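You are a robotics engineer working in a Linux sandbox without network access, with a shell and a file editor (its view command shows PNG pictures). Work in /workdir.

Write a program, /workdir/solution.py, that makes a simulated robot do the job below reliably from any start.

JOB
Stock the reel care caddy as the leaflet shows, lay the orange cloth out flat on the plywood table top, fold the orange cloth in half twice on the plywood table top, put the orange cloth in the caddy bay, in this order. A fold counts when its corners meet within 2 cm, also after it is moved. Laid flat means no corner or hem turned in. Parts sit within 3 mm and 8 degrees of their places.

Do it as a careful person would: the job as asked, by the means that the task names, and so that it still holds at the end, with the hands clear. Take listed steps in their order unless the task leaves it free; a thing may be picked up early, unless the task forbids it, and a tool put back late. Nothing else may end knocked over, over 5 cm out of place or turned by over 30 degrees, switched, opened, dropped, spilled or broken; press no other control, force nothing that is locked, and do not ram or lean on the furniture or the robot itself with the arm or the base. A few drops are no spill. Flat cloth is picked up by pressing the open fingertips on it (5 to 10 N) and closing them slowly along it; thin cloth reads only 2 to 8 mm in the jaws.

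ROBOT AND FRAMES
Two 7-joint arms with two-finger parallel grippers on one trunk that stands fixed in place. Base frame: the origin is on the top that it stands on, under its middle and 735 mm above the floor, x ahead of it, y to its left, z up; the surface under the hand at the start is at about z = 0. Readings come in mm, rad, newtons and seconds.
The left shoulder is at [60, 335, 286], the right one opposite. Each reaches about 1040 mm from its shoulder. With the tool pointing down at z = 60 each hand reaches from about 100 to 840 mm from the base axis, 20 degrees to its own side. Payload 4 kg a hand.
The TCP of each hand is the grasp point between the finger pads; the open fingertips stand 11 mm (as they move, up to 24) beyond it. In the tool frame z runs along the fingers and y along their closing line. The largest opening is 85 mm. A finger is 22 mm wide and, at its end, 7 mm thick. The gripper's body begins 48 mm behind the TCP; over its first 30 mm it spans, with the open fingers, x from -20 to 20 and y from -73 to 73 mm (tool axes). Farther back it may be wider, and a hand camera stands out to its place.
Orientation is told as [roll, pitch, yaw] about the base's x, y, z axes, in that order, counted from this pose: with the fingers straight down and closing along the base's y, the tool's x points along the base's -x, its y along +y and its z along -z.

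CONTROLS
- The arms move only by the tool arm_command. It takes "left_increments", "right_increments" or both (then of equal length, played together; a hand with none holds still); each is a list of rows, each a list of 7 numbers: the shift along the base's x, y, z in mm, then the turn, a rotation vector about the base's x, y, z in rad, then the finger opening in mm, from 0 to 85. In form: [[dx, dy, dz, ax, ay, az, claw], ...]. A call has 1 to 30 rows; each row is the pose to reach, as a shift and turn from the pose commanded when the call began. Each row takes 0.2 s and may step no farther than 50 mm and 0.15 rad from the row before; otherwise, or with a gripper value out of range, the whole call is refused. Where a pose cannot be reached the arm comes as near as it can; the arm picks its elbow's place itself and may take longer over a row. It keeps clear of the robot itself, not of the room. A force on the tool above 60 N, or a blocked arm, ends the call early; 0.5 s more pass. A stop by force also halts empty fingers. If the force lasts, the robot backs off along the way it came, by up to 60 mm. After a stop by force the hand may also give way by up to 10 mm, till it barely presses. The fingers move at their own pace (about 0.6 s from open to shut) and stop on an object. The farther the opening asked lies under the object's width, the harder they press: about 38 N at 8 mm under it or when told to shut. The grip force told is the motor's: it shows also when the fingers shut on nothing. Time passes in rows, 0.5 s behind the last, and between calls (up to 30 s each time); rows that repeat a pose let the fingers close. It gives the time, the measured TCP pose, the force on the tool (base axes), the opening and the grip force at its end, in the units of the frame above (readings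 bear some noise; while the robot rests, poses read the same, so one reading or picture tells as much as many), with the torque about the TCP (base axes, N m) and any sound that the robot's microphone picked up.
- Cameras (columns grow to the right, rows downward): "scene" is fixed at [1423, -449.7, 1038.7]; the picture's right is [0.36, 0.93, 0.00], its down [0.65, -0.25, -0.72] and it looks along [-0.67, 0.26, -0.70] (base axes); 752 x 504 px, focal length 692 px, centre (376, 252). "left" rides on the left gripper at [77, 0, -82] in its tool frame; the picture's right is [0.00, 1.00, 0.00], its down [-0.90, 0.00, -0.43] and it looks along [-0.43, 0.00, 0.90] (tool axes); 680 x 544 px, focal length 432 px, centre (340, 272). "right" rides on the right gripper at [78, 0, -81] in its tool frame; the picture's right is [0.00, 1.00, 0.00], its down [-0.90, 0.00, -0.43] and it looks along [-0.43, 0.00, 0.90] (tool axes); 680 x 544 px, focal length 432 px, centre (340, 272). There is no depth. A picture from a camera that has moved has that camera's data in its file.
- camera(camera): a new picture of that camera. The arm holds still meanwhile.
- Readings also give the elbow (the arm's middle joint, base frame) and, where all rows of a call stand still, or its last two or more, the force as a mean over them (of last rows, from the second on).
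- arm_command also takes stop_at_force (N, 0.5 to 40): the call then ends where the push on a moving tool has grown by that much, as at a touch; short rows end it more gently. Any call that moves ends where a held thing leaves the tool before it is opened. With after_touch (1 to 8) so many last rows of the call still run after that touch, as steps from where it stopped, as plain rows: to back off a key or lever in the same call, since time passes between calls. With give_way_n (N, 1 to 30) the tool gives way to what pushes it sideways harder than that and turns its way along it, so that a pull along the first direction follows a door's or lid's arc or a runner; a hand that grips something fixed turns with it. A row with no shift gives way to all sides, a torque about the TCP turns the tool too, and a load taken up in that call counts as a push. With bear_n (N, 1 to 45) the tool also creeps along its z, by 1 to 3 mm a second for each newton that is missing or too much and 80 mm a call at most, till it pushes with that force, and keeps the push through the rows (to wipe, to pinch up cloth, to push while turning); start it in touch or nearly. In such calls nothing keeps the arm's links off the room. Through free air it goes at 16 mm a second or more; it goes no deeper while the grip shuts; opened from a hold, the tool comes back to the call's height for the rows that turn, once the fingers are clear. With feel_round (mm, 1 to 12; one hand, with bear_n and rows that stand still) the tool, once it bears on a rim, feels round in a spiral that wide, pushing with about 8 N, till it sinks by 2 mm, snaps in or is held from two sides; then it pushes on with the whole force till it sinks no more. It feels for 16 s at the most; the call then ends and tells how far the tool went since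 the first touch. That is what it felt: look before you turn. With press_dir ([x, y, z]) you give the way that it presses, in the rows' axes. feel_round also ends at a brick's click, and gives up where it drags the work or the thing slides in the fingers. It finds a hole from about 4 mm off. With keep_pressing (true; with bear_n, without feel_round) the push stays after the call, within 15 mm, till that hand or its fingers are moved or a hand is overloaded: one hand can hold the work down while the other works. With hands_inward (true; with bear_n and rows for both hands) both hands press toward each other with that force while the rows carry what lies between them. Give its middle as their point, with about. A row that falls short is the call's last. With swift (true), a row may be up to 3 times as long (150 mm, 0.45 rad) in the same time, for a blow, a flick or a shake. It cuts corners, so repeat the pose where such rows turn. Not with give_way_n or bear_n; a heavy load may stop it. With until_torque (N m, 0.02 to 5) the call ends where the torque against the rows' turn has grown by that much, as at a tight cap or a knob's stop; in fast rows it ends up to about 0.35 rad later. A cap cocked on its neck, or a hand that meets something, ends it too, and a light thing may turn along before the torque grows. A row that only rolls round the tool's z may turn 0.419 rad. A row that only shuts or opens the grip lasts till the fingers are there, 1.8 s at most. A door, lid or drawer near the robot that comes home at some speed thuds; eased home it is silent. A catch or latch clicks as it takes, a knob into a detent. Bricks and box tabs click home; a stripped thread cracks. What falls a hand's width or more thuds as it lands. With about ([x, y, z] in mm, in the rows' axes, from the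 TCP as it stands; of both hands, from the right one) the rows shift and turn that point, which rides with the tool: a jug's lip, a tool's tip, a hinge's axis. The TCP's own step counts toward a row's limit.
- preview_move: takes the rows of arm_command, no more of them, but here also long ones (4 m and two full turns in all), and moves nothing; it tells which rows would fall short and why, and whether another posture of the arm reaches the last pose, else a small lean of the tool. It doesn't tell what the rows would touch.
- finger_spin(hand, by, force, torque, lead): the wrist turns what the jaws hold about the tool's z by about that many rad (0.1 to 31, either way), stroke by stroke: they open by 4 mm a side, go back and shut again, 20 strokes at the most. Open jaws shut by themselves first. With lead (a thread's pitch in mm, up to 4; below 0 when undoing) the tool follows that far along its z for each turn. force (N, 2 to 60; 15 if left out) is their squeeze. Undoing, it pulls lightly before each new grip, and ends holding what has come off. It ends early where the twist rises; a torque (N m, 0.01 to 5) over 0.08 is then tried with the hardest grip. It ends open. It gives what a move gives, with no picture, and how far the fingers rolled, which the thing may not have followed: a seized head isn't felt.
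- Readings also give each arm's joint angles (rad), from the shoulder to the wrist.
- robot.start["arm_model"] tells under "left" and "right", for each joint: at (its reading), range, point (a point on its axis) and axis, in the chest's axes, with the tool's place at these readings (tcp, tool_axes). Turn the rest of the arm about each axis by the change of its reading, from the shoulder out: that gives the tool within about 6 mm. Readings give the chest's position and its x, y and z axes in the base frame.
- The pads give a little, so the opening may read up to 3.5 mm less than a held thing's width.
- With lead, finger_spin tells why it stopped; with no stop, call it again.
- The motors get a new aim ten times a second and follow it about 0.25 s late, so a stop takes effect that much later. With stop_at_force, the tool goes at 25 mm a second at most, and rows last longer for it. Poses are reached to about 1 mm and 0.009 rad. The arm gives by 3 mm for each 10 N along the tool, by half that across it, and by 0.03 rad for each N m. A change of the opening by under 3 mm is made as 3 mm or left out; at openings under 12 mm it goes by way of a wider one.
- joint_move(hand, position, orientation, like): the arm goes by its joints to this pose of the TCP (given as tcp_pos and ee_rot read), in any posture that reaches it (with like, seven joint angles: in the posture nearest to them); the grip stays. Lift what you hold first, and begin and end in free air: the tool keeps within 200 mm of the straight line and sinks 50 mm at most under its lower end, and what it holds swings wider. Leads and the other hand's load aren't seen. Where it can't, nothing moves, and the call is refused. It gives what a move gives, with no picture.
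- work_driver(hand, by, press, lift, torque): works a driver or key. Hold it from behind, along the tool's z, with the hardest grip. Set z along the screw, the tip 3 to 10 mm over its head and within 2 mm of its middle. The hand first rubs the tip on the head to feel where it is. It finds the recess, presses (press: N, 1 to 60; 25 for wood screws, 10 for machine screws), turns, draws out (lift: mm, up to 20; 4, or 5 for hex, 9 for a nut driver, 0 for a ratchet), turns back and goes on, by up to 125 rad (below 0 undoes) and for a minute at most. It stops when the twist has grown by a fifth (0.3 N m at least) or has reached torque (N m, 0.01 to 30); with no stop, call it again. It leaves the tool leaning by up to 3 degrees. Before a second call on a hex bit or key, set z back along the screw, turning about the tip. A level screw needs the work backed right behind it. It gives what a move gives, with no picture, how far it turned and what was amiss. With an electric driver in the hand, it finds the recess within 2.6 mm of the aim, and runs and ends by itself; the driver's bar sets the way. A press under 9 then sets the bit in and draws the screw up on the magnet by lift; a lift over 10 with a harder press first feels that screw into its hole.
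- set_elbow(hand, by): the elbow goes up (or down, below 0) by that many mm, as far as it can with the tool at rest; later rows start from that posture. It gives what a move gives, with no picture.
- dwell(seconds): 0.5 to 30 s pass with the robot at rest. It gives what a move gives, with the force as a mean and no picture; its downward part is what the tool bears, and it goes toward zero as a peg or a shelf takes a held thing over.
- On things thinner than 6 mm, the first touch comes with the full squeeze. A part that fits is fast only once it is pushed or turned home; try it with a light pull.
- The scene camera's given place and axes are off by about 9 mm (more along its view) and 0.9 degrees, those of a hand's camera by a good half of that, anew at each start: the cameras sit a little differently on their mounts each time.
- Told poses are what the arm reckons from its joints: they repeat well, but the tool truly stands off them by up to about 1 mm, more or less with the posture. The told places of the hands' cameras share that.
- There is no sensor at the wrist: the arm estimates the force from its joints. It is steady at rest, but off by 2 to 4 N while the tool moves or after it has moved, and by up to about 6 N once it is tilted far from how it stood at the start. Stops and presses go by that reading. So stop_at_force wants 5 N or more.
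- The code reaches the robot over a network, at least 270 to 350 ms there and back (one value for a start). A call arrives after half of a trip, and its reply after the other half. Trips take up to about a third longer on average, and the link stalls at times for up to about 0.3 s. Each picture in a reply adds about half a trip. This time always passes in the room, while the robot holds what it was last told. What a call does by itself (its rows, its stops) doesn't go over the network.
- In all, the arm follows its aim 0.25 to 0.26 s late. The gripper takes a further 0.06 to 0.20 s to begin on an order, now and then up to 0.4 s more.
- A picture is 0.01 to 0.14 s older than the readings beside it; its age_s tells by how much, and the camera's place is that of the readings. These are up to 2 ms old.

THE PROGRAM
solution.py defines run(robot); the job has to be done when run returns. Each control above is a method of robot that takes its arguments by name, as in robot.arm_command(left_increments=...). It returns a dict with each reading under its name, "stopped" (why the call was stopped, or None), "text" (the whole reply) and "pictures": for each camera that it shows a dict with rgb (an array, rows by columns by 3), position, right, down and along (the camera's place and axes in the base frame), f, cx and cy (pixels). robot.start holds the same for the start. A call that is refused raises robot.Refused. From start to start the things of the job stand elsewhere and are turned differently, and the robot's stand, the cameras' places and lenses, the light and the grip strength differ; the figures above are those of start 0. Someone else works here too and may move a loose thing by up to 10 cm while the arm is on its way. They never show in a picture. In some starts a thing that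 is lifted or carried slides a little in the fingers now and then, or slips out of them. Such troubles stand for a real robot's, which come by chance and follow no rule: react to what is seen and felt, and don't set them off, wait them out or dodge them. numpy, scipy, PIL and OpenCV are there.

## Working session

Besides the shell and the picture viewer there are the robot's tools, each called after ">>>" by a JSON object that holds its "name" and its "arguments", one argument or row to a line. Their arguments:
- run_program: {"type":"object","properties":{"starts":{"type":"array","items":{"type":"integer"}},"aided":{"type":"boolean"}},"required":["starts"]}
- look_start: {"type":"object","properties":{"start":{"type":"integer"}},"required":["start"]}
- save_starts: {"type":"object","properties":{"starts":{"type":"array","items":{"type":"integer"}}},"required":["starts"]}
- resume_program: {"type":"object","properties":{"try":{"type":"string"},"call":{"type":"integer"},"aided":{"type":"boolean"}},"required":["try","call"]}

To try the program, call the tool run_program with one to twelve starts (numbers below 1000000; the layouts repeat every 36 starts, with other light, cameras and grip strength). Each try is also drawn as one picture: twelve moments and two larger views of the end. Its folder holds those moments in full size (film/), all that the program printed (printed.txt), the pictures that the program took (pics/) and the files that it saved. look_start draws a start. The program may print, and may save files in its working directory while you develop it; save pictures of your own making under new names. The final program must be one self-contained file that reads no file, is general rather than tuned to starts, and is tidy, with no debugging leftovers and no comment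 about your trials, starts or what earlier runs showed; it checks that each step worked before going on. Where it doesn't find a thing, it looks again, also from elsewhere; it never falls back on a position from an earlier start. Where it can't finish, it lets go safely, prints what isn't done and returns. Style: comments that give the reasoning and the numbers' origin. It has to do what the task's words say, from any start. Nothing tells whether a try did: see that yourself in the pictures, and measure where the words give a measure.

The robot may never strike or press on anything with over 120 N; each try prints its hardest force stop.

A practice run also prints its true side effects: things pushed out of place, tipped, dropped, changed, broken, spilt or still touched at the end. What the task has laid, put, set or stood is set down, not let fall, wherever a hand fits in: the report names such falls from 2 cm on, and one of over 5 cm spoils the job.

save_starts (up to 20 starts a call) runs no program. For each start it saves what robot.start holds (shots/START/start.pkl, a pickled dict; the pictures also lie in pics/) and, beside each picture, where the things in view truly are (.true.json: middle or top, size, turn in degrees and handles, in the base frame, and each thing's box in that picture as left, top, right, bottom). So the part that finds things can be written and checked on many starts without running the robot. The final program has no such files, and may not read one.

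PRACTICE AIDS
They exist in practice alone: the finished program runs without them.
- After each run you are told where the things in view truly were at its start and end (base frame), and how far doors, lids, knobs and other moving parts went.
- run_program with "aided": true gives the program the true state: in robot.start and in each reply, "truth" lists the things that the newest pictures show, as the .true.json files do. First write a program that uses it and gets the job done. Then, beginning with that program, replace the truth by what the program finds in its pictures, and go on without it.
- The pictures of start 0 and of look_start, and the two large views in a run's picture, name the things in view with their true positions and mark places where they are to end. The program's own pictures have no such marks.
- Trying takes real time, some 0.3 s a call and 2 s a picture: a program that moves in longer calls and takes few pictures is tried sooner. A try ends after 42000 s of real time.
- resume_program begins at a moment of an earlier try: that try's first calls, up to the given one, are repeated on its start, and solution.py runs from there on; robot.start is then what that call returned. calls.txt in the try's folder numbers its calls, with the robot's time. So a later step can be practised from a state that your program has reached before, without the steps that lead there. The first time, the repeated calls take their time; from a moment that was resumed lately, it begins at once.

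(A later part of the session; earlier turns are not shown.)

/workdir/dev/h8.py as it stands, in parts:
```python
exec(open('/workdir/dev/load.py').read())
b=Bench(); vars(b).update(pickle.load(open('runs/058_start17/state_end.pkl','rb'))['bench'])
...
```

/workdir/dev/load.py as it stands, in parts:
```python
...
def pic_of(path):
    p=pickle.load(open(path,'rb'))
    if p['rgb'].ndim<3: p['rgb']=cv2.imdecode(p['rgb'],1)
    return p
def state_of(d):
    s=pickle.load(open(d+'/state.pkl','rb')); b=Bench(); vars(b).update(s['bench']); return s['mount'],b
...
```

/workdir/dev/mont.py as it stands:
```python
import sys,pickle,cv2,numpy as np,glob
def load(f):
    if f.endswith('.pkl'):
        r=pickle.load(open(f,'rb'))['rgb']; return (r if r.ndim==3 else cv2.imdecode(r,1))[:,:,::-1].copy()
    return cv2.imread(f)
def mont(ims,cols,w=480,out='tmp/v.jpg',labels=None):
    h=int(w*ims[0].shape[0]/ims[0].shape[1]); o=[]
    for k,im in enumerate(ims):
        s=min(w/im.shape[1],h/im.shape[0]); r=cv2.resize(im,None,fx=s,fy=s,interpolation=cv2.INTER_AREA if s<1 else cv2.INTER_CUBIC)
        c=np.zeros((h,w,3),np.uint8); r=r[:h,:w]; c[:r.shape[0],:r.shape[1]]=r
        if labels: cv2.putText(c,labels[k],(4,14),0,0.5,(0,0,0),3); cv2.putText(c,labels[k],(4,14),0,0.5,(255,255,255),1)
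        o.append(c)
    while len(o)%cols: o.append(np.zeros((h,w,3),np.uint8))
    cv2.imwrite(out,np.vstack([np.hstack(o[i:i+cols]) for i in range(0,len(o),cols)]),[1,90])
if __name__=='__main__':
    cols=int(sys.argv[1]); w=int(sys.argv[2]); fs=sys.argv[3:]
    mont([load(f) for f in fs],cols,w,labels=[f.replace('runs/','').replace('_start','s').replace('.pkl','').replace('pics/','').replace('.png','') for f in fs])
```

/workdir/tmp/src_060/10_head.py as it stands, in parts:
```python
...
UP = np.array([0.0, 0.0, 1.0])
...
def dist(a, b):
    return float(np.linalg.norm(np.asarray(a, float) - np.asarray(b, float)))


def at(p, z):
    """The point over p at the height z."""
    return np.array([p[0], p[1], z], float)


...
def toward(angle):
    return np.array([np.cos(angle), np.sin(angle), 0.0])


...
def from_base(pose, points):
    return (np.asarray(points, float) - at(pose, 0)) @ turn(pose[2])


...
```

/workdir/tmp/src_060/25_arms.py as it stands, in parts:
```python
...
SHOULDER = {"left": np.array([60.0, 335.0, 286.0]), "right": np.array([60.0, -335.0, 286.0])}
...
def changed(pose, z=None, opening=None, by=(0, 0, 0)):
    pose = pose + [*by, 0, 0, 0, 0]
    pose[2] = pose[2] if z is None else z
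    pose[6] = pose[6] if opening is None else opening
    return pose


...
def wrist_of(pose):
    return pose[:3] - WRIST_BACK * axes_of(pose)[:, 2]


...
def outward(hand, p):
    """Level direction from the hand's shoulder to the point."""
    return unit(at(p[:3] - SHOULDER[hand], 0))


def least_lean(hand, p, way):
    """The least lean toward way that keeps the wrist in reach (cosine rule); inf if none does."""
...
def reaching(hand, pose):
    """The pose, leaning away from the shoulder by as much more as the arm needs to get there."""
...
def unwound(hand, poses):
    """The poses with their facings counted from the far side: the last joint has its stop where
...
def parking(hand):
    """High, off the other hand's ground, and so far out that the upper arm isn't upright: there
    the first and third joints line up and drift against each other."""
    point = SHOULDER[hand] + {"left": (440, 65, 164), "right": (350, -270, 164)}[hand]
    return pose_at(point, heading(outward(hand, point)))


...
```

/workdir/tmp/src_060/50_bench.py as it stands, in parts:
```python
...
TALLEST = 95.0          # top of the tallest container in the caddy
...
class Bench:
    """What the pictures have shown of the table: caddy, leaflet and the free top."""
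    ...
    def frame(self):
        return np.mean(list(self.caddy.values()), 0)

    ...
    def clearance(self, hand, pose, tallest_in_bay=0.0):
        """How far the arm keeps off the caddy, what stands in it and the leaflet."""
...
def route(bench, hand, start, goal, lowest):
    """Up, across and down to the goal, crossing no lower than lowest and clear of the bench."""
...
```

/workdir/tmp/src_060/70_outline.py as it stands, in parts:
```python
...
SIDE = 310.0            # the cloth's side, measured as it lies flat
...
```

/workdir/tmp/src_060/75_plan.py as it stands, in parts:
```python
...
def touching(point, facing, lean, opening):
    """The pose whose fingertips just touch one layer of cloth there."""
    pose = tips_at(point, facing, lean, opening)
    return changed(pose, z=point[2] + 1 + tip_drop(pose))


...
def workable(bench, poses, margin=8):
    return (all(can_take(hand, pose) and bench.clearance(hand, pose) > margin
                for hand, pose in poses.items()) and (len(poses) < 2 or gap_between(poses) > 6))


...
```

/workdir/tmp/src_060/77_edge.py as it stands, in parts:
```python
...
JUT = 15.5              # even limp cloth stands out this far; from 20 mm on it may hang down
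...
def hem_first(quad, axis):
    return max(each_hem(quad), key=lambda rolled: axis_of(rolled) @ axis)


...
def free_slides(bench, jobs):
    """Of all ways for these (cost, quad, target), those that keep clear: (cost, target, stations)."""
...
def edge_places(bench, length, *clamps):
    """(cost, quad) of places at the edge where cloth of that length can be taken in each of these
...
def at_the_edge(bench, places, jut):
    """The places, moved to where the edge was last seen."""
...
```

View /workdir/runs/060_start31/film.png

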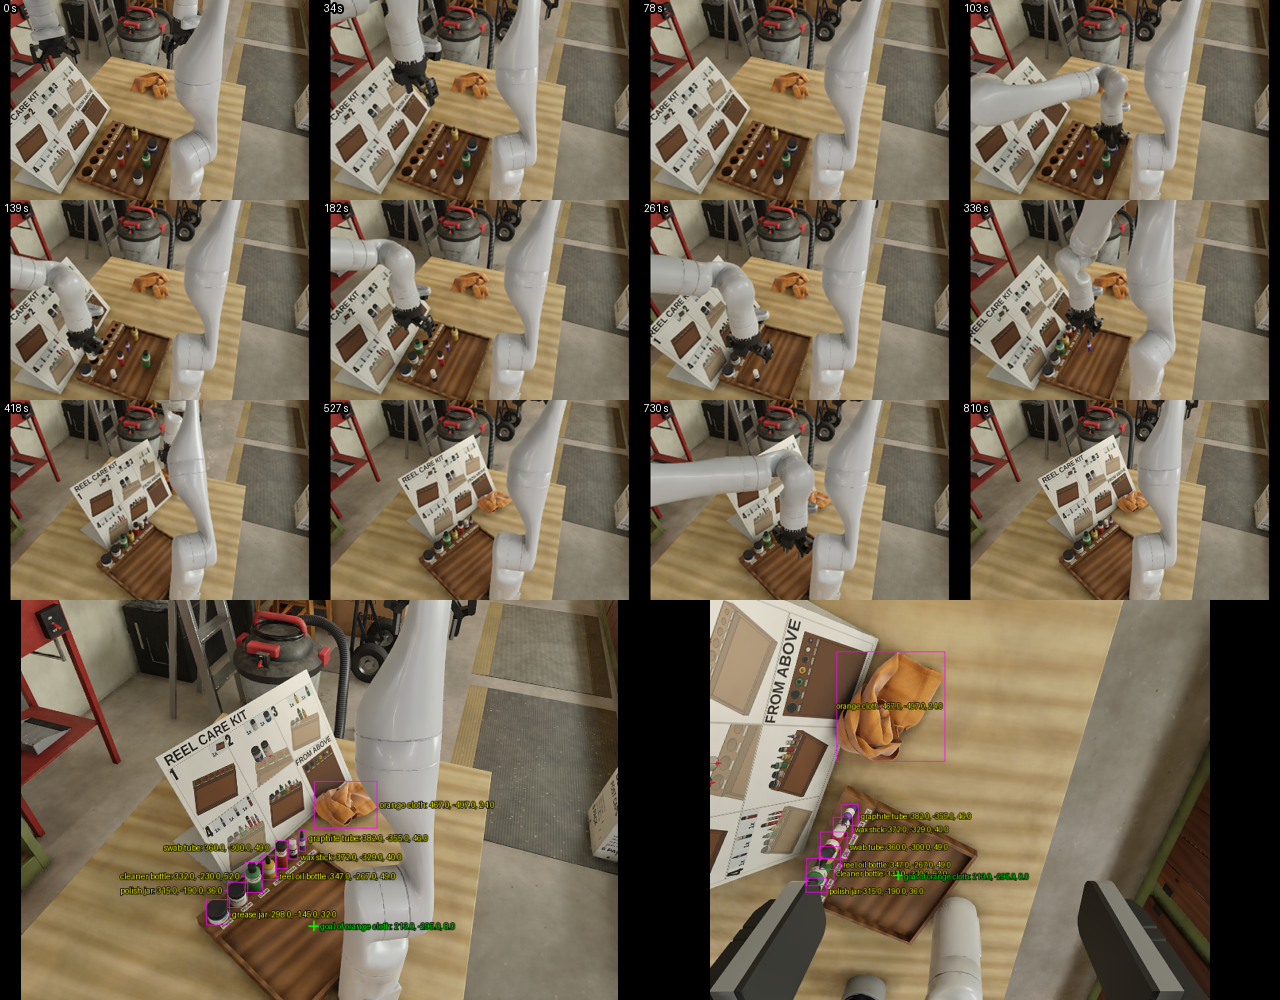

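```bash
cd /workdir; cat dev/load.py | head -40; cat > tmp/r1.py <<'E'
exec(open('/workdir/dev/load.py').read())
mount,b=state_of('runs/060_start31')
print(b.frame(), b.leaflet)
goal=np.array([623.92, -379.18, 24.65, -0.69, 0.56, -0.47, 40.0]); hover=reaching('left',changed(goal,by=120*UP))
st=parking('left'); r=route(b,'left',st,hover,130); print(np.array(r))
k=unwound('left',[st,*r]); print(k)
for p in np.linspace(k[1],k[2],24): print(p.round(2), from_base(b.frame(),p[:3]).round(), round(b.clearance('left',p,TALLEST)))
E
python3 tmp/r1.py
```

```text
import glob,pickle,time,os,sys
for f in sorted(glob.glob('/workdir/src/[1-8]*.py')): exec(compile(open(f).read(),f,'exec'))
np.set_printoptions(precision=2,suppress=True,linewidth=190)
def pic_of(path):
    p=pickle.load(open(path,'rb'))
    if p['rgb'].ndim<3: p['rgb']=cv2.imdecode(p['rgb'],1)
    return p
def state_of(d):
    s=pickle.load(open(d+'/state.pkl','rb')); b=Bench(); vars(b).update(s['bench']); return s['mount'],b
def view_of(d,n):
    m,b=state_of(d); p=pic_of(f'{d}/c{n:03d}.pkl'); return View(p,m.get(p['cam'],np.zeros(6))),p,b
sys.path.insert(0,'/workdir/dev')
from mont import mont
[ 274.94 -214.75   -0.75] (np.float64(-235.0), np.float64(200.0), np.float64(155.0))
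[[ 500.    400.    450.      0.15    0.      0.     85.  ]
 [ 623.92 -379.18  220.     -0.69    0.6    -0.52   40.  ]
 [ 623.92 -379.18  144.65   -0.69    0.57   -0.49   40.  ]]
[[ 500.    400.    450.      0.15    0.      0.     85.  ]
 [ 500.    400.    450.      0.15    0.      0.     85.  ]
 [ 623.92 -379.18  220.     -0.69    0.6    -0.52   40.  ]
 [ 623.92 -379.18  144.65   -0.69    0.57   -0.49   40.  ]]
[500.   400.   450.     0.15   0.     0.    85.  ] [-256.  603.  450.] 178
[505.39 366.12 440.     0.11   0.03  -0.02  83.04] [-229.  582.  440.] 167
[510.78 332.25 430.     0.07   0.05  -0.04  81.09] [-201.  561.  430.] 157
[516.16 298.37 420.     0.04   0.08  -0.07  79.13] [-174.  540.  420.] 147
[521.55 264.49 410.     0.     0.1   -0.09  77.17] [-147.  518.  410.] 137
[526.94 230.61 400.    -0.04   0.13  -0.11  75.22] [-120.  497.  400.] 127
[532.33 196.74 390.    -0.07   0.16  -0.13  73.26] [-93. 476. 390.] 117
[537.71 162.86 380.    -0.11   0.18  -0.16  71.3 ] [-66. 455. 380.] 107
[543.1  128.98 370.    -0.14   0.21  -0.18  69.35] [-39. 434. 370.] 97
[548.49  95.1  360.    -0.18   0.23  -0.2   67.39] [-12. 413. 360.] 87
[553.88  61.23 350.    -0.22   0.26  -0.22  65.43] [ 15. 392. 350.] 77
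[559.27  27.35 340.    -0.25   0.29  -0.25  63.48] [ 42. 371. 340.] 66
[564.65  -6.53 330.    -0.29   0.31  -0.27  61.52] [ 69. 350. 330.] 56
[570.04 -40.41 320.    -0.33   0.34  -0.29  59.57] [ 96. 329. 320.] 46
[575.43 -74.28 310.    -0.36   0.36  -0.31  57.61] [123. 308. 310.] 36
[ 580.82 -108.16  300.     -0.4     0.39   -0.34   55.65] [151. 287. 300.] 26
[ 586.21 -142.04  290.     -0.44    0.42   -0.36   53.7 ] [178. 266. 290.] 34
[ 591.59 -175.92  280.     -0.47    0.44   -0.38   51.74] [205. 245. 280.] 24
[ 596.98 -209.79  270.     -0.51    0.47   -0.4    49.78] [232. 224. 270.] 35
[ 602.37 -243.67  260.     -0.54    0.49   -0.43   47.83] [259. 203. 260.] 51
[ 607.76 -277.55  250.     -0.58    0.52   -0.45   45.87] [286. 181. 250.] 73
[ 613.14 -311.43  240.     -0.62    0.55   -0.47   43.91] [313. 160. 240.] 99
[ 618.53 -345.3   230.     -0.65    0.57   -0.49   41.96] [340. 139. 230.] 117
[ 623.92 -379.18  220.     -0.69    0.6    -0.52   40.  ] [367. 118. 220.] 99
```

```bash
cd /workdir; awk '/#214 /{f=1} f{print} /"fold2"/{exit}' runs/060_start3/log.txt | cut -c1-360 | grep -v picture | head -48; grep -B3 '"fold1"' runs/060_start20/log.txt | cut -c1-420
```

```text
  #214 513s/2655r   | l [833.2  75.4 152.5] F[ 2 -1 -1] w2.2 g36 q3,5,6,7 [ 0.6  2.4  0.7 -1.8] ez417 | r [ 969.2 -161.5  149.9] F[ 1 -3 -2] w2.2 g33 q3,5,6,7 [-0.2 -0.6 -1.  -0.7] ez339
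  #215 515s/2668r set_elbow {'by': 41.849297608632355} | l [833.8  76.3 152.9] F[ 3  0 -1] w2.2 g36 q3,5,6,7 [ 0.2  2.5  1.  -1.5] ez454
  #216 517s/2679r   | l [797.9  55.3 116.3] F[ 3 -2  0] w2.2 g36 q3,5,6,7 [ 0.2  2.4  1.1 -1.5] ez431 | r [ 934.2 -181.9  114.8] F[ 2 -2 -2] w2.2 g33 q3,5,6,7 [-0.2 -0.5 -1.1 -0.9] ez338
  #217 519s/2697r   | l [730.8  15.8  54.7] F[ 4 -2  2] w2.2 g36 q3,5,6,7 [ 0.1  2.3  1.2 -1.5] ez386 | r [ 877.1 -219.8   87.5] F[ 0  0 -4] w2.2 g32 q3,5,6,7 [-0.2 -0.5 -1.4 -1.1] ez337 STOP: stopped in row 8 (right hand): the arm was blocked (forearm on something outside); the commanded pose is now t
  #218 521s/2715r   | l [716.8   9.5  55. ] F[ 1 -1  3] w2.2 g36 q3,5,6,7 [ 0.1  2.3  1.2 -1.5] ez387 | r [ 859.1 -227.9   91.6] F[ 2 -2 -2] w2.2 g32 q3,5,6,7 [-0.2 -0.4 -1.4 -1.1] ez344 STOP: stopped in row 5 (right hand): the arm was blocked (forearm on something outside); the commanded pose is now t
EV {"kind": "landed", "n": 219, "t": 521, "lane": [770.0, -130.0, -1.0471975511965976], "w": [2.2, 2.2], "own": [[847.0, 77.0, 4.0], [838.0, 74.0, 1.0], [977.0, -206.0, 1.0], [970.0, -212.0, 2.0]], "open": 0.39, "top": 104.0}
  #220 523s/2735r   | l [718.2   8.4  53.8] F[ 3 -2  5] w2.2 g36 q3,5,6,7 [ 0.1  2.3  1.2 -1.5] ez390 | r [ 864.8 -228.7   89.8] F[ 0 -1 -4] w2.2 g33 q3,5,6,7 [-0.2 -0.4 -1.4 -1.1] ez339 STOP: stopped in row 4 (right hand): the arm was blocked (forearm on something outside); the commanded pose is now t
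  #221 524s/2745r dwell {'seconds': 0.5}
  #222 527s/2769r   | l [833.4  77.5 151.3] F[ 2 -1 -1] w2.2 g36 q3,5,6,7 [ 0.2  2.5  1.  -1.5] ez454 | r [ 968.9 -161.9  148. ] F[ 1 -2 -3] w2.2 g33 q3,5,6,7 [-0.2 -0.6 -1.  -0.7] ez335
  #223 529s/2782r   | l [798.2  55.9 116.5] F[ 2 -1  0] w2.2 g36 q3,5,6,7 [ 0.2  2.4  1.1 -1.5] ez433 | r [ 935.  -182.2  115.4] F[ 1 -4 -4] w2.2 g32 q3,5,6,7 [-0.2 -0.5 -1.1 -0.9] ez338
  #224 531s/2803r   | l [725.2  13.4  54.9] F[ 2 -1  1] w2.2 g36 q3,5,6,7 [ 0.1  2.3  1.2 -1.5] ez387 | r [ 865.5 -222.7   68.8] F[ 1 -3 -2] w2.2 g33 q3,5,6,7 [-0.2 -0.4 -1.4 -1.1] ez331 STOP: stopped in row 8 (right hand): the arm was blocked (forearm on something outside); the commanded pose is now t
  #225 533s/2818r   | l [717.7   8.4  55.3] F[ 0 -1  4] w2.2 g36 q3,5,6,7 [ 0.1  2.3  1.3 -1.5] ez386 | r [ 856.4 -231.    71.8] F[ 2 -2 -4] w2.2 g32 q3,5,6,7 [-0.2 -0.4 -1.4 -1.1] ez334 STOP: stopped in row 3 (right hand): the arm was blocked (forearm on something outside); the commanded pose is now t
EV {"kind": "landed", "n": 226, "t": 533, "lane": [770.0, -130.0, -1.0471975511965976], "w": [2.2, 2.2], "own": [[843.0, 82.0, 6.0], [839.0, 80.0, 1.0], [986.0, -196.0, 1.0], [979.0, -202.0, 2.0]], "open": 0.42, "top": 82.0}
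  #227 536s/2840r   | l [690.4  -7.  155. ] F[ 1 -1  0] w14.0 g0 q3,5,6,7 [ 0.1  2.2  1.2 -1.4] ez478 | r [ 828.9 -246.9  172.9] F[ 0 -4 -2] w14.0 g0 q3,5,6,7 [-0.2 -0.4 -1.5 -1.1] ez434
  #228 539s/2845r   | l [690.5  -7.  450.6] F[ 2 -2  0] w14.0 g0 q3,5,6,7 [ 0.1  1.9  0.9 -0.7] ez650 | r [ 829.5 -246.8  450.4] F[ 0 -4 -3] w14.0 g0 q3,5,6,7 [-0.2 -0.6 -1.  -0.8] ez619
  #229 546s/2859r joint_move  | l [500.3 400.1 449.9] F[ 2  0 -1] w14.0 g0 q3,5,6,7 [ 0.  -0.   1.8  0. ] ez682
  #230 555s/2881r joint_move  | r [ 410.1 -604.3  449.7] F[ 3 -2  0] w14.0 g0 q3,5,6,7 [ 0.8 -0.3  1.8  0.2] ez675
  #231 556s/2884r joint_move  | r [ 410.2 -604.3  449.6] F[ 3 -2  0] w14.0 g0 q3,5,6,7 [ 0.8 -0.3  1.8  0.2] ez676
  #232 558s/2890r set_elbow {'by': 11.808808299305667} | r [ 409.9 -605.1  450.3] F[ 3 -2  0] w14.0 g0 q3,5,6,7 [ 0.3 -0.1  1.8  0.1] ez682
  #233 562s/2899r   | l [500.1 400.  450.3] F[ 1  0 -1] w85.3 g0 q3,5,6,7 [ 0.  -0.   1.8  0. ] ez683 | r [ 745.2 -122.2  297. ] F[ 1 -3 -2] w85.3 g0 q3,5,6,7 [-0.   0.   1.3 -0. ] ez581
EV {"kind": "look", "n": 234, "t": 562, "area": 0.5254318418314256, "whole": true, "quad": [[701.12, 15.2], [845.28, -270.32], [984.41, -198.76], [843.58, 84.88]], "own": [[843.0, 83.0, 6.0], [839.0, 82.0, 1.0], [984.0, -195.0, 1.0], [977.0, -201.0, 2.0]], "open": 0.52, "top": 13.0}
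EV {"kind": "folded", "n": 234, "t": 562, "ok": true, "L": 310.0, "excess": [9.85, 1.45, 6.68, 3.59, -0.09], "area": 0.5254318418314256, "own": [[843.0, 83.0, 6.0], [839.0, 82.0, 1.0], [984.0, -195.0, 1.0], [977.0, -201.0, 2.0]], "open": 0.52, "top": 13.0}
EV {"kind": "fold1", "n": 234, "t": 562, "ok": true}
NOTE slid None
  #235 567s/2916r   | l [499.8 399.8 449.3] F[0 1 0] w85.3 g0 q3,5,6,7 [ 0.  -0.   1.8  0. ] ez681 | r [ 878.1 -180.4  141.7] F[ 2  0 -3] w70.6 g0 q3,5,6,7 [-0.5 -0.2  1.   1.1] ez414
  #236 569s/2922r   | r [ 878.4 -180.3   43.9] F[ 2 -2 -1] w70.6 g0 q3,5,6,7 [-0.5 -0.2  0.9  1.2] ez365
  #237 570s/2928r   | r [ 877.9 -179.8   27.6] F[ 1 -3 -2] w70.6 g0 q3,5,6,7 [-0.5 -0.2  0.9  1.2] ez356
  #238 574s/2951r  {'bear_n': 5, 'press_dir': [0, 0, -1]} | r [ 828.2 -255.8   19.9] F[1 1 5] w70.9 g2 q3,5,6,7 [-0.3 -0.   1.1  1. ] ez387
  #239 576s/2959r   | r [ 825.8 -257.    83.3] F[ 1 -2 -3] w70.6 g0 q3,5,6,7 [-0.3 -0.   1.2  1. ] ez425
NOTE slid ([[788.0, -355.0], [927.0, -284.0], [786.0, -0.0], [644.0, -70.0]], np.float64(0.0))
  #240 580s/2966r   | l [499.9 400.  450. ] F[ 2 -1 -1] w85.3 g0 q3,5,6,7 [ 0.  -0.   1.8  0. ] ez683 | r [ 703.8 -196.1  256.8] F[ 2 -1 -2] w85.3 g0 q3,5,6,7 [-0. -0.  1.  0.] ez626
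  #242 583s/2974r   | l [499.9 400.  450.1] F[ 2 -1 -1] w85.3 g0 q3,5,6,7 [ 0.  -0.   1.8  0. ] ez683 | r [ 655.2 -202.6  494.7] F[ 1 -1 -2] w85.3 g0 q3,5,6,7 [-0.  -0.   1.6  0. ] ez654
EV {"kind": "look", "n": 243, "t": 583, "area": 0.5207492195629553, "whole": true, "quad": [[655.86, -56.93], [786.29, -350.34], [926.73, -284.49], [801.99, 3.42]], "own": [[802.0, 1.0, 7.0], [799.0, 1.0, 1.0], [927.0, -280.0, 1.0], [921.0, -286.0, 2.0]], "open": 0.51, "top": 11.0}
NOTE slid None
NOTE slid None
NOTE edge None (array([ 800.57, -402.29,    0.  ]), array([ 0.,  1., -0.]))
EV {"kind": "fold2", "n": 243, "t": 583, "ok": false}
  #356 picture right
EV {"kind": "look", "n": 356, "t": 887, "area": 0.524630593132154, "whole": true, "quad": [[739.33, -23.23], [819.51, -327.06], [972.32, -290.37], [891.13, 19.8]], "own": [[968.0, -291.0, 3.0], [889.0, 15.0, 1.0], [887.0, 16.0, 14.0], [969.0, -288.0, 3.0]], "open": 0.51, "top": 14.0}
EV {"kind": "folded", "n": 356, "t": 887, "ok": true, "L": 310.0, "excess": [4.22, 2.16, 10.62, 2.78, 0.14], "area": 0.524630593132154, "own": [[968.0, -291.0, 3.0], [889.0, 15.0, 1.0], [887.0, 16.0, 14.0], [969.0, -288.0, 3.0]], "open": 0.51, "top": 14.0}
EV {"kind": "fold1", "n": 356, "t": 887, "ok": true}
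```

```bash
cd /workdir; cat > tmp/r2.py <<'E'
exec(open('/workdir/dev/load.py').read())
p=pic_of('runs/060_start3/c219.pkl')['read']; print({k:np.round(v,2) for k,v in p.items() if k.startswith(('left_','right_')) and ('elbow' in k or 'joint' in k or 'rot' in k or 'pos' in k)})
for run,q in (('20',[[739.33, -23.23], [819.51, -327.06], [972.32, -290.37], [891.13, 19.8]]),('34',[[645.86, -66.45], [787.48, -350.38], [925.27, -274.42], [780.24, 1.89]]),('3',[[701.12, 15.2], [845.28, -270.32], [984.41, -198.76], [843.58, 84.88]])):
    s=pickle.load(open(f'runs/060_start{run}/state_end.pkl','rb')); b=Bench(); vars(b).update(s['bench'])
    places=edge_places(b,SIDE,(0,folding_over)); print(run,'places',[(round(c,1),int(x[:2,0].mean())) for c,x in places])
    quad=hem_first(np.array([at(x,2) for x in q]),np.array([0,1.,0]))
    jobs=[(c,quad,t) for c,t in at_the_edge(b,places,JUT)]
    fs=list(itertools.islice(free_slides(b,jobs),60)); print(' free',len(fs),[(round(c,1),int(t[:2,0].mean())) for c,t,_ in fs[:6]])
    for c,t,st in fs[:1]:
        for turned in np.radians(np.arange(0,360,30)):
            o=[]
            for point,angle in st:
                way=toward(angle+turned); way*=np.sign(way@outward('right',point)); lean=least_lean('right',at(point,12),way)
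                pose=touching(at(point,2),angle+turned,way*min(lean,1),70)
                o.append('%.2f/%d%s'%(lean,dist(wrist_of(pose),SHOULDER['right']),'' if workable(b,{'right':pose}) else '!'))
            print('  ',round(np.degrees(turned)),' '.join(o[::2]))
E
python3 tmp/r2.py; grep -E "NOTE (ready|pinch|landing)" runs/060_start3/log.txt | sed -n 3,9p | cut -c1-300; sed -n '/NOTE ready/,/#214 /p' runs/060_start3/log.txt | cut -c1-260 | head -24
```

```text
{}
20 places [(np.float64(0.8), 692), (np.float64(1.4), 712), (np.float64(1.4), 732), (np.float64(2.2), 752), (np.float64(2.2), 772)]
 free 60 [(np.float64(2.3), 692), (np.float64(2.3), 692), (np.float64(2.3), 692), (np.float64(2.4), 692), (np.float64(2.4), 692), (np.float64(2.4), 692)]
   0 inf/836! inf/822! inf/814! inf/807! inf/755! 0.00/683 0.00/653 0.00/635
   30 0.78/706 0.64/708 0.50/709 0.32/712 0.06/713! 0.00/683 0.00/653 0.00/635
   60 0.40/710! 0.37/711! 0.28/713! 0.17/715! 0.03/713! 0.00/683 0.00/653 0.00/635
   90 0.37/710! 0.34/711! 0.26/713! 0.15/716! 0.02/713! 0.00/683! 0.00/653! 0.00/635!
   120 0.50/708 0.47/709 0.33/712 0.17/715! 0.03/713! 0.00/683! 0.00/653! 0.00/635!
   150 inf/771! inf/767! inf/730! 0.34/712 0.04/713! 0.00/683 0.00/653 0.00/635
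   180 inf/836! inf/822! inf/814! inf/807! inf/755! 0.00/683 0.00/653 0.00/635
   210 0.78/706 0.64/708 0.50/709 0.32/712 0.06/713! 0.00/683 0.00/653 0.00/635
   240 0.40/710 0.37/711 0.28/713! 0.17/715! 0.03/713! 0.00/683 0.00/653 0.00/635
   270 0.37/710 0.34/711 0.26/713! 0.15/716! 0.02/713! 0.00/683 0.00/653 0.00/635
   300 0.50/708 0.47/709 0.33/712 0.17/715! 0.03/713! 0.00/683 0.00/653 0.00/635
   330 inf/771! inf/767! inf/730! 0.34/712 0.04/713! 0.00/683 0.00/653 0.00/635
34 places [(np.float64(0.8), 680), (np.float64(1.4), 700), (np.float64(1.4), 720), (np.float64(1.4), 740), (np.float64(2.2), 760), (np.float64(2.2), 780)]
 free 60 [(np.float64(1.7), 680), (np.float64(1.7), 740), (np.float64(1.7), 740), (np.float64(1.7), 740), (np.float64(1.7), 680), (np.float64(1.7), 680)]
   0 inf/725! inf/718! 0.29/712 0.00/694 0.00/659 0.00/632 0.00/622
   30 0.25/713! 0.20/714! 0.09/714! 0.00/694 0.00/659 0.00/632 0.00/622
   60 0.19/715! 0.15/716! 0.06/714! 0.00/694! 0.00/659! 0.00/632 0.00/622
   90 0.20/715! 0.16/716! 0.06/714! 0.00/694! 0.00/659! 0.00/632! 0.00/622!
   120 0.32/712 0.25/713! 0.09/714! 0.00/694 0.00/659 0.00/632 0.00/622
   150 inf/780! inf/767! 0.30/712 0.00/694 0.00/659 0.00/632 0.00/622
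   180 inf/725! inf/718! 0.29/712 0.00/694 0.00/659 0.00/632 0.00/622
   210 0.25/713! 0.20/714! 0.09/714! 0.00/694 0.00/659 0.00/632 0.00/622
   240 0.19/715! 0.15/716! 0.06/714! 0.00/694 0.00/659 0.00/632 0.00/622
   270 0.20/715! 0.16/716! 0.06/714! 0.00/694 0.00/659 0.00/632 0.00/622
   300 0.32/712 0.25/713! 0.09/714! 0.00/694 0.00/659 0.00/632 0.00/622
   330 inf/780! inf/767! 0.30/712 0.00/694 0.00/659 0.00/632 0.00/622
3 places [(np.float64(0.8), 688), (np.float64(1.4), 708), (np.float64(1.4), 728), (np.float64(2.2), 748), (np.float64(2.2), 768), (np.float64(2.2), 788)]
 free 60 [(np.float64(2.1), 688), (np.float64(2.1), 688), (np.float64(2.2), 688), (np.float64(2.2), 688), (np.float64(2.3), 688), (np.float64(2.3), 688)]
   0 inf/817! inf/808! inf/805! inf/803! inf/800! inf/756! 0.00/684 0.00/655 0.00/636 0.00/629
   30 0.70/706 0.64/707 0.56/708 0.44/710 0.27/712 0.04/712 0.00/684 0.00/655 0.00/636 0.00/629
   60 0.44/709! 0.41/709! 0.35/711! 0.26/713! 0.15/716! 0.02/712 0.00/684 0.00/655 0.00/636 0.00/629
   90 0.44/709! 0.42/709! 0.34/711! 0.24/714! 0.13/716! 0.02/712! 0.00/684! 0.00/655! 0.00/636! 0.00/629!
   120 0.72/706 0.67/706 0.49/709 0.31/712 0.16/715! 0.02/712! 0.00/684! 0.00/655! 0.00/636! 0.00/629
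   150 inf/820! inf/815! inf/783! inf/732! 0.31/712 0.03/712 0.00/684 0.00/655 0.00/636 0.00/629
   180 inf/817! inf/808! inf/805! inf/803! inf/800! inf/756! 0.00/684 0.00/655 0.00/636 0.00/629
   210 0.70/706 0.64/707 0.56/708 0.44/710 0.27/712 0.04/712 0.00/684 0.00/655 0.00/636 0.00/629
   240 0.44/709 0.41/709 0.35/711 0.26/713! 0.15/716! 0.02/712 0.00/684 0.00/655 0.00/636 0.00/629
   270 0.44/709 0.42/709 0.34/711 0.24/714! 0.13/716! 0.02/712 0.00/684 0.00/655 0.00/636 0.00/629
   300 0.72/706 0.67/706 0.49/709 0.31/712 0.16/715! 0.02/712 0.00/684 0.00/655 0.00/636 0.00/629
   330 inf/820! inf/815! inf/783! inf/732! 0.31/712 0.03/712 0.00/684 0.00/655 0.00/636 0.00/629
NOTE pinch True [2.5, 2.5] [[659.12, 75.28, 22.92, -1.71, 0.0, 0.0, 40.0], [859.98, -48.02, 25.27, 0.78, 0.43, 0.43, 40.0]]
NOTE landing [[918.2, 42.4, 34.8, -2.76, 0.8, 0.0, 0.0], [918.1, -181.6, 36.9, -0.27, 0.8, -0.0, 0.0]]
NOTE ready (Lane(middle=array([ 770., -130.,    0.]), heading=np.float64(-1.0471975511965976), trail=array([ 0.87,  0.5 , -0.  ])), array([ 0.5 , -0.87,  0.  ])) refusals 0
NOTE pinch True [2.5, 2.5] [[657.24, -45.61, 25.52, -0.09, 0.49, -0.05, 40.0], [922.95, -72.37, 24.65, 0.12, 0.73, 0.09, 40.0]]
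NOTE pinch True [4.0, 2.9] [[682.56, -82.14, 24.93, 0.4, 0.23, 0.09, 40.0], [789.98, -315.1, 24.1, 0.45, 0.11, 0.05, 40.0]]
NOTE landing [[646.1, 59.7, 39.6, -0.02, -0.13, -0.01, 0.0], [646.4, -159.4, 39.5, 0.03, -0.12, 0.0, 0.0]]
NOTE pinch True [2.9, 2.5] [[756.99, 75.34, 24.93, 0.18, 0.24, 0.04, 40.0], [763.03, -175.63, 24.1, 0.06, 0.12, 0.01, 40.0]]
NOTE ready (Lane(middle=array([ 770., -130.,    0.]), heading=np.float64(-1.0471975511965976), trail=array([ 0.87,  0.5 , -0.  ])), array([ 0.5 , -0.87,  0.  ])) refusals 0
  #204 479s/2453r   | l [657.6 -45.2 145.4] F[ 2 -3  0] w40.3 g0 q3,5,6,7 [ 0.5 -0.2  0.7 -0.4] ez560 | r [923.1 -71.8 143.9] F[ 2  0 -2] w40.0 g0 q3,5,6,7 [ 0.1  0.1  0.6 -0.3] ez440
  #205 481s/2456r set_elbow {'by': 16.027923979396434} | l [657.7 -45.2 145.7] F[ 1 -1  0] w40.3 g0 q3,5,6,7 [ 0.3  0.1  0.6 -0.6] ez572
  #206 483s/2459r   | l [657.4 -45.6  47.9] F[ 2 -1  1] w40.3 g0 q3,5,6,7 [ 0.3  0.1  0.4 -0.7] ez525 | r [922.2 -72.   46.6] F[ 1 -1 -1] w40.0 g0 q3,5,6,7 [ 0.1  0.1  0.5 -0.4] ez395
  #207 484s/2463r   | l [657.4 -45.2  30. ] F[ 1 -2  0] w40.3 g0 q3,5,6,7 [ 0.3  0.1  0.4 -0.7] ez514 | r [923.9 -72.6  29.9] F[ 1 -3 -1] w40.0 g0 q3,5,6,7 [ 0.1  0.1  0.5 -0.4] ez383
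  #208 494s/2522r  {'bear_n': 8, 'press_dir': [0, 0, -1]} | l [659.3 -47.3  25.7] F[ 0 -2  9] w2.5 g37 q3,5,6,7 [ 0.3  0.1  0.4 -0.7] ez509 | r [927.2 -70.5  24.9] F[ 0 -7  8] w2.5 g34 q3,5,6,7 [ 0.1  0.1  0.4 -0.4] ez378
  #209 495s/2532r   | l [657.4 -45.9  31. ] F[ 1 -1  0] w2.5 g36 q3,5,6,7 [ 0.3  0.1  0.4 -0.7] ez513 | r [923.5 -68.5  25.4] F[ 2 -2  0] w2.5 g33 q3,5,6,7 [ 0.1  0.1  0.4 -0.4] ez380
NOTE pinch True [2.5, 2.5] [[657.24, -45.61, 25.52, -0.09, 0.49, -0.05, 40.0], [922.95, -72.37, 24.65, 0.12, 0.73, 0.09, 40.0]]
  #210 502s/2578r   | l [768.5  38.3 194.1] F[ 2 -1 -1] w2.5 g36 q3,5,6,7 [ 1.   1.   0.4 -0.8] ez394 | r [ 970.6 -142.6  191.4] F[ 1 -2 -5] w2.2 g33 q3,5,6,7 [-0.2 -0.1 -0.8 -1. ] ez411
  #211 506s/2602r   | l [852.8  81.6 193.8] F[ 2 -2  0] w2.2 g36 q3,5,6,7 [ 1.4  1.5 -0.7 -1.4] ez421 | r [ 987.1 -152.1  189.3] F[ 1 -2 -2] w2.2 g32 q3,5,6,7 [-0.3 -1.6 -0.7  0.6] ez401
  #212 507s/2611r dwell {'seconds': 0.5}
  #213 511s/2635r set_elbow {'by': 134.62638281297922} | l [852.9  81.8 193.7] F[ 2 -3  1] w2.2 g36 q3,5,6,7 [ 0.5  2.6 -0.2 -1.9] ez540
  #214 513s/2655r   | l [833.2  75.4 152.5] F[ 2 -1 -1] w2.2 g36 q3,5,6,7 [ 0.6  2.4  0.7 -1.8] ez417 | r [ 969.2 -161.5  149.9] F[ 1 -3 -2] w2.2 g33 q3,5,6,7 [-0.2 -0.6 -1.  -0.7] ez339
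```

```bash
cd /workdir; grep -h '"gauge"' runs/060_start*/log.txt | cut -c1-460; echo; awk '/"fold2"/{f=1} f{print}' runs/060_start15/log.txt | grep -E 'look|slid|edge|bear' | cut -c1-330; python3 - <<'E'
import pickle,glob
for s in ('3','2'):
    last=None
    for f in sorted(glob.glob(f'/workdir/runs/060_start{s}/c*.pkl')):
        t=[x for x in pickle.load(open(f,'rb'))['truth'] or [] if x['name']=='caddy bay']
        if t:
            k={a:b for a,b in t[0].items() if a in('top','turn','turn_deg','middle','centre')}; 
            v=str([round(x) for x in t[0].get('top',t[0].get('middle',[0]))])
            if v!=last: print(s,f[-8:],v); last=v
E
```

```text
EV {"kind": "gauge", "n": 405, "t": 1006, "says": true, "reads": [4.1], "gap": 15.811388300841896, "before": [[385.0, -418.0, -5.0], [400.0, -423.0, 3.0], [387.0, -422.0, 5.0], [389.0, -416.0, 3.0]], "own": [[385.0, -418.0, -5.0], [400.0, -423.0, 3.0], [387.0, -422.0, 5.0], [389.0, -416.0, 3.0]], "tip": [394.37, -404.79, 2.0], "x": [1.0, 0.0, 0.0], "inward": [-0.0, 1.0, 0.0]}
EV {"kind": "gauge", "n": 332, "t": 822, "says": true, "reads": [4.0], "gap": 13.0, "before": [[399.0, -425.0, 1.0], [402.0, -418.0, 7.0], [399.0, -412.0, 1.0], [400.0, -416.0, 2.0]], "own": [[399.0, -425.0, 1.0], [402.0, -418.0, 7.0], [399.0, -412.0, 1.0], [400.0, -416.0, 2.0]], "tip": [403.92, -405.07, 2.0], "x": [1.0, -0.01, 0.0], "inward": [-0.01, 1.0, 0.0]}
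EV {"kind": "gauge", "n": 330, "t": 792, "says": false, "reads": [4.5], "gap": 6.0, "before": [[397.0, -423.0, -6.0], [399.0, -418.0, 5.0], [397.0, -417.0, -5.0], [399.0, -420.0, -5.0]], "own": [[397.0, -423.0, -6.0], [399.0, -418.0, 5.0], [397.0, -417.0, -5.0], [399.0, -420.0, -5.0]], "tip": [401.59, -405.61, 2.0], "x": [1.0, -0.0, 0.0], "inward": [0.0, 1.0, -0.0]}
EV {"kind": "gauge", "n": 341, "t": 836, "says": false, "reads": [3.4], "gap": 10.770329614269007, "before": [[403.0, -418.0, 0.0], [411.0, -420.0, -1.0], [413.0, -422.0, -1.0], [405.0, -417.0, -2.0]], "own": [[403.0, -418.0, 0.0], [411.0, -420.0, -1.0], [413.0, -422.0, -1.0], [405.0, -417.0, -2.0]], "tip": [410.07, -404.85, 2.0], "x": [1.0, -0.02, 0.0], "inward": [-0.0, 1.0, 0.0]}
EV {"kind": "gauge", "n": 348, "t": 818, "says": true, "reads": [4.1], "gap": 32.202484376209235, "before": [[405.0, -423.0, 6.0], [424.0, -397.0, 1.0], [405.0, -413.0, -4.0], [407.0, -424.0, 5.0]], "own": [[405.0, -423.0, 6.0], [424.0, -397.0, 1.0], [405.0, -413.0, -4.0], [407.0, -424.0, 5.0]], "tip": [411.26, -404.59, 2.0], "x": [1.0, -0.0, 0.0], "inward": [-0.0, 1.0, 0.0]}

  #381 982s/5690r  {'bear_n': 5, 'press_dir': [0, 0, -1]} | r [ 354.8 -541.9   19.3] F[3 0 6] w70.7 g2 q3,5,6,7 [ 0.3 -0.6  0.4  0. ] ez618
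  #382 986s/5757r  {'bear_n': 5, 'press_dir': [0, 0, -1]} | r [ 264.2 -549.9   19.4] F[ 1 -2  8] w70.7 g2 q3,5,6,7 [ 0.4 -0.8  0.3 -0.2] ez629
NOTE slid ([[161.0, -545.0], [271.0, -654.0], [381.0, -545.0], [271.0, -435.0]], np.float64(-1.54))
EV {"kind": "look", "n": 385, "t": 992, "area": 0.26007284079084286, "whole": true, "quad": [[151.61, -548.54], [287.75, -639.25], [385.66, -539.61], [269.13, -427.83]], "own": [[275.0, -653.0, 3.0], [276.0, -641.0, 5.0], [269.0, -642.0, 0.0], [272.0, -646.0, 2.0]], "open": 0.27, "top": 19.0}
  #390 1002s/5842r  {'bear_n': 5, 'press_dir': [0, 0, -1]} | r [ 263.5 -551.3   19.3] F[2 2 6] w70.4 g1 q3,5,6,7 [ 0.3 -0.7  0.3  0.2] ez631
NOTE slid ([[159.0, -547.0], [269.0, -656.0], [379.0, -546.0], [269.0, -437.0]], np.float64(-0.01))
EV {"kind": "look", "n": 393, "t": 1006, "area": 0.25515088449531736, "whole": true, "quad": [[146.81, -551.72], [289.07, -637.74], [382.59, -545.22], [268.19, -431.67]], "own": [[271.0, -656.0, -3.0], [270.0, -647.0, 1.0], [266.0, -644.0, -6.0], [268.0, -649.0, -3.0]], "open": 0.27, "top": 16.0}
  #397 1015s/5921r  {'bear_n': 5, 'press_dir': [0, 0, -1]} | r [ 267.  -549.1   19.4] F[-1 -3  6] w70.7 g2 q3,5,6,7 [ 0.4 -0.7  0.3  0.3] ez630
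NOTE slid ([[163.0, -543.0], [273.0, -653.0], [382.0, -543.0], [272.0, -434.0]], np.float64(0.01))
EV {"kind": "look", "n": 400, "t": 1020, "area": 0.2573881373569199, "whole": true, "quad": [[150.27, -549.4], [288.13, -639.01], [385.4, -544.58], [270.99, -430.26]], "own": [[272.0, -656.0, -1.0], [272.0, -646.0, 3.0], [267.0, -643.0, -6.0], [270.0, -649.0, -2.0]], "open": 0.27, "top": 16.0}
  #404 1029s/5995r  {'bear_n': 5, 'press_dir': [0, 0, -1]} | r [ 265.6 -549.8   19.7] F[1 0 5] w70.4 g1 q3,5,6,7 [ 0.4 -0.8  0.3  0.3] ez629
NOTE slid ([[161.0, -545.0], [271.0, -654.0], [380.0, -545.0], [271.0, -435.0]], np.float64(0.01))
EV {"kind": "look", "n": 407, "t": 1033, "area": 0.25684703433922995, "whole": true, "quad": [[149.72, -551.39], [289.2, -638.54], [385.11, -544.1], [269.53, -430.72]], "own": [[273.0, -656.0, -1.0], [272.0, -646.0, 3.0], [268.0, -643.0, -5.0], [270.0, -649.0, -2.0]], "open": 0.27, "top": 16.0}
  #412 1044s/6070r  {'bear_n': 5, 'press_dir': [0, 0, -1]} | r [ 266.2 -550.    19.4] F[-1 -2  6] w70.4 g1 q3,5,6,7 [ 0.3 -0.6  0.3  0.1] ez633
NOTE slid ([[162.0, -545.0], [271.0, -654.0], [381.0, -544.0], [271.0, -435.0]], np.float64(0.0))
EV {"kind": "look", "n": 415, "t": 1048, "area": 0.2574817898022893, "whole": true, "quad": [[149.7, -550.49], [288.53, -638.99], [385.21, -544.15], [269.61, -430.69]], "own": [[273.0, -656.0, -1.0], [272.0, -646.0, 3.0], [268.0, -643.0, -5.0], [270.0, -649.0, -2.0]], "open": 0.27, "top": 16.0}
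  #419 1058s/6143r  {'bear_n': 5, 'press_dir': [0, 0, -1]} | r [ 266.1 -549.4   19.7] F[ 0 -1  4] w70.4 g0 q3,5,6,7 [ 0.3 -0.7  0.3  0.2] ez633
NOTE slid ([[162.0, -545.0], [271.0, -654.0], [381.0, -544.0], [271.0, -435.0]], np.float64(0.01))
EV {"kind": "look", "n": 422, "t": 1062, "area": 0.25749219562955256, "whole": true, "quad": [[149.61, -550.6], [288.71, -639.0], [385.03, -544.08], [269.59, -430.68]], "own": [[273.0, -656.0, -1.0], [272.0, -646.0, 3.0], [268.0, -643.0, -5.0], [270.0, -649.0, -2.0]], "open": 0.27, "top": 16.0}
NOTE edge None (array([ 110.86, -466.96,    0.  ]), array([ 0.71,  0.71, -0.  ]))
EV {"kind": "look", "n": 424, "t": 1065, "area": 0.2544640998959417, "whole": true, "quad": [[152.21, -550.8], [288.69, -639.43], [385.52, -544.01], [270.54, -431.46]], "own": [[273.0, -656.0, -1.0], [272.0, -646.0, 3.0], [268.0, -643.0, -5.0], [270.0, -649.0, -2.0]], "open": 0.27, "top": 16.0}
3 c006.pkl [445, -28, 8]
3 c112.pkl [446, -29, 8]
3 c124.pkl [446, -30, 8]
3 c219.pkl [426, -26, 8]
3 c226.pkl [413, -23, 8]
3 c234.pkl [412, -23, 8]
2 c006.pkl [445, -28, 8]
2 c187.pkl [439, -17, 8]
```

```bash
cd /workdir; awk '/NOTE ready/{f=1} f{print}' runs/060_start5/log.txt | grep -E '"look"|slid|edge|landed|NOTE (hem|pinch|ready|clamped)' | sed 's/"area.*"quad"/q/; s/EV {"kind": //' | cut -c1-300
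```

```text
NOTE ready (Lane(middle=array([ 730., -110.,    0.]), heading=np.float64(-0.7853981633974483), trail=array([ 0.71,  0.71, -0.  ])), array([-0.71,  0.71, -0.  ])) refusals 0
NOTE pinch True [2.4, 2.4] [[738.48, 59.37, 24.93, 4.75, 0.01, -0.24, 40.0], [719.91, -215.16, 22.92, 1.5, 0.0, 0.0, 40.0]]
"landed", "n": 255, "t": 600, "lane": [730.0, -110.0, -0.7853981633974481], "w": [2.4, 2.4], "own": [[716.0, 101.0, 1.0], [916.0, -120.0, 1.0], [942.0, -122.0, 1.0], [721.0, 100.0, 2.0]], "open": 0.51, "top": 23.0}
"landed", "n": 262, "t": 613, "lane": [730.0, -110.0, -0.7853981633974481], "w": [2.4, 2.4], "own": [[714.0, 101.0, 1.0], [916.0, -119.0, 1.0], [942.0, -123.0, 1.0], [720.0, 100.0, 2.0]], "open": 0.51, "top": 24.0}
"look", "n": 269, "t": 629, q: [[608.88, -7.33], [832.22, -229.71], [946.97, -120.77], [719.04, 103.32]], "own": [[714.0, 101.0, 1.0], [916.0, -119.0, 1.0], [942.0, -123.0, 1.0], [720.0, 100.0, 2.0]], "open": 0.52, "top": 11.0}
NOTE slid None
NOTE slid ([[650.0, 3.0], [540.0, -108.0], [763.0, -330.0], [878.0, -221.0]], np.float64(-0.0))
"look", "n": 278, "t": 650, q: [[526.59, -128.67], [823.53, -255.01], [876.75, -104.65], [625.51, -3.46]], "own": [[632.0, 6.0, 1.0], [851.0, -111.0, 1.0], [875.0, -102.0, 1.0], [638.0, 5.0, 2.0]], "open": 0.48, "top": 27.0}
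NOTE slid None
NOTE slid ([[856.0, -268.0], [909.0, -118.0], [658.0, -17.0], [559.0, -142.0]], np.float64(0.0))
"look", "n": 287, "t": 672, q: [[555.65, -146.02], [851.94, -262.33], [909.88, -116.17], [619.46, -2.54]], "own": [[619.0, -3.0, 1.0], [882.0, -125.0, 1.0], [906.0, -117.0, 1.0], [625.0, -3.0, 2.0]], "open": 0.52, "top": 14.0}
NOTE slid ([[562.0, -418.0], [717.0, -418.0], [717.0, -108.0], [562.0, -108.0]], np.float64(1.94))
"look", "n": 298, "t": 700, q: [[551.29, -408.51], [706.68, -420.05], [767.2, -133.75], [616.0, -92.89]], "own": [[559.0, -409.0, 1.0], [634.0, -118.0, 1.0], [622.0, -96.0, 1.0], [557.0, -403.0, 2.0]], "open": 0.51, "top": 20.0}
NOTE slid ([[781.0, -65.0], [630.0, -24.0], [566.0, -340.0], [721.0, -352.0]], np.float64(0.0))
"look", "n": 307, "t": 720, q: [[562.59, -341.19], [713.31, -375.34], [782.9, -67.6], [631.13, -28.62]], "own": [[564.0, -342.0, 1.0], [645.0, -55.0, 1.0], [634.0, -32.0, 1.0], [563.0, -336.0, 2.0]], "open": 0.52, "top": 9.0}
NOTE slid ([[602.0, -418.0], [757.0, -418.0], [757.0, -108.0], [602.0, -108.0]], np.float64(0.22))
"look", "n": 314, "t": 734, q: [[596.9, -396.98], [752.3, -405.23], [766.31, -88.67], [610.66, -76.78]], "own": [[600.0, -398.0, 1.0], [631.0, -99.0, 1.0], [615.0, -79.0, 1.0], [598.0, -393.0, 2.0]], "open": 0.51, "top": 9.0}
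NOTE slid ([[602.0, -421.0], [757.0, -421.0], [757.0, -111.0], [602.0, -111.0]], np.float64(0.04))
"look", "n": 321, "t": 747, q: [[602.21, -416.13], [756.79, -415.41], [762.22, -101.31], [605.89, -94.92]], "own": [[604.0, -416.0, 1.0], [627.0, -117.0, 1.0], [610.0, -97.0, 1.0], [602.0, -412.0, 2.0]], "open": 0.52, "top": 9.0}
NOTE edge (array([13.45, 12.87]), [(np.float64(0.25894605186658637), array([ 660.52, -430.48,    6.84,   -0.21,    0.36,    1.32,   50.  ]))]) (array([ 580.81, -402.7 ,    0.  ]), array([-0.,  1.,  0.]))
NOTE clamped 2.4
NOTE hem True 2.4
"look", "n": 332, "t": 776, q: [[600.1, -93.91], [601.1, -253.39], [761.29, -249.78], [762.9, -89.97]], "own": [[602.0, -98.0, 16.0], [626.0, -117.0, 1.0], [609.0, -98.0, 1.0], [600.0, -101.0, 13.0]], "open": 0.26, "top": 18.0}
NOTE slid ([[403.0, -422.0], [558.0, -422.0], [558.0, -267.0], [403.0, -267.0]], np.float64(1.55))
"look", "n": 342, "t": 804, q: [[404.08, -419.18], [561.6, -424.13], [564.13, -264.87], [402.98, -257.23]], "own": [[405.0, -421.0, 11.0], [424.0, -396.0, 1.0], [406.0, -411.0, -5.0], [407.0, -422.0, 9.0]], "open": 0.26, "top": 18.0}
NOTE edge (array([17.08, 22.4 ]), [(np.float64(0.0019446355930171), array([ 411.15, -428.06,    6.99,   -0.  ,    0.01,    1.36,   50.  ])), (np.float64(0.05654731987541243), array([ 466.67, -429.08,    6.95,   -0.1 ,    0.18,    1.35,   50.  ]))]) (array([ 345.75, -402.24,    0.  ]), array([-0.,  1
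NOTE clamped 4.1
NOTE hem True 4.1
"look", "n": 361, "t": 857, q: [[324.86, 50.66], [330.42, -112.31], [489.83, -112.53], [488.94, 51.78]], "own": [[485.0, -109.0, 19.0], [469.0, -87.0, 9.0], [484.0, -109.0, 9.0], [488.0, -107.0, 18.0]], "open": 0.25, "top": 27.0}
```

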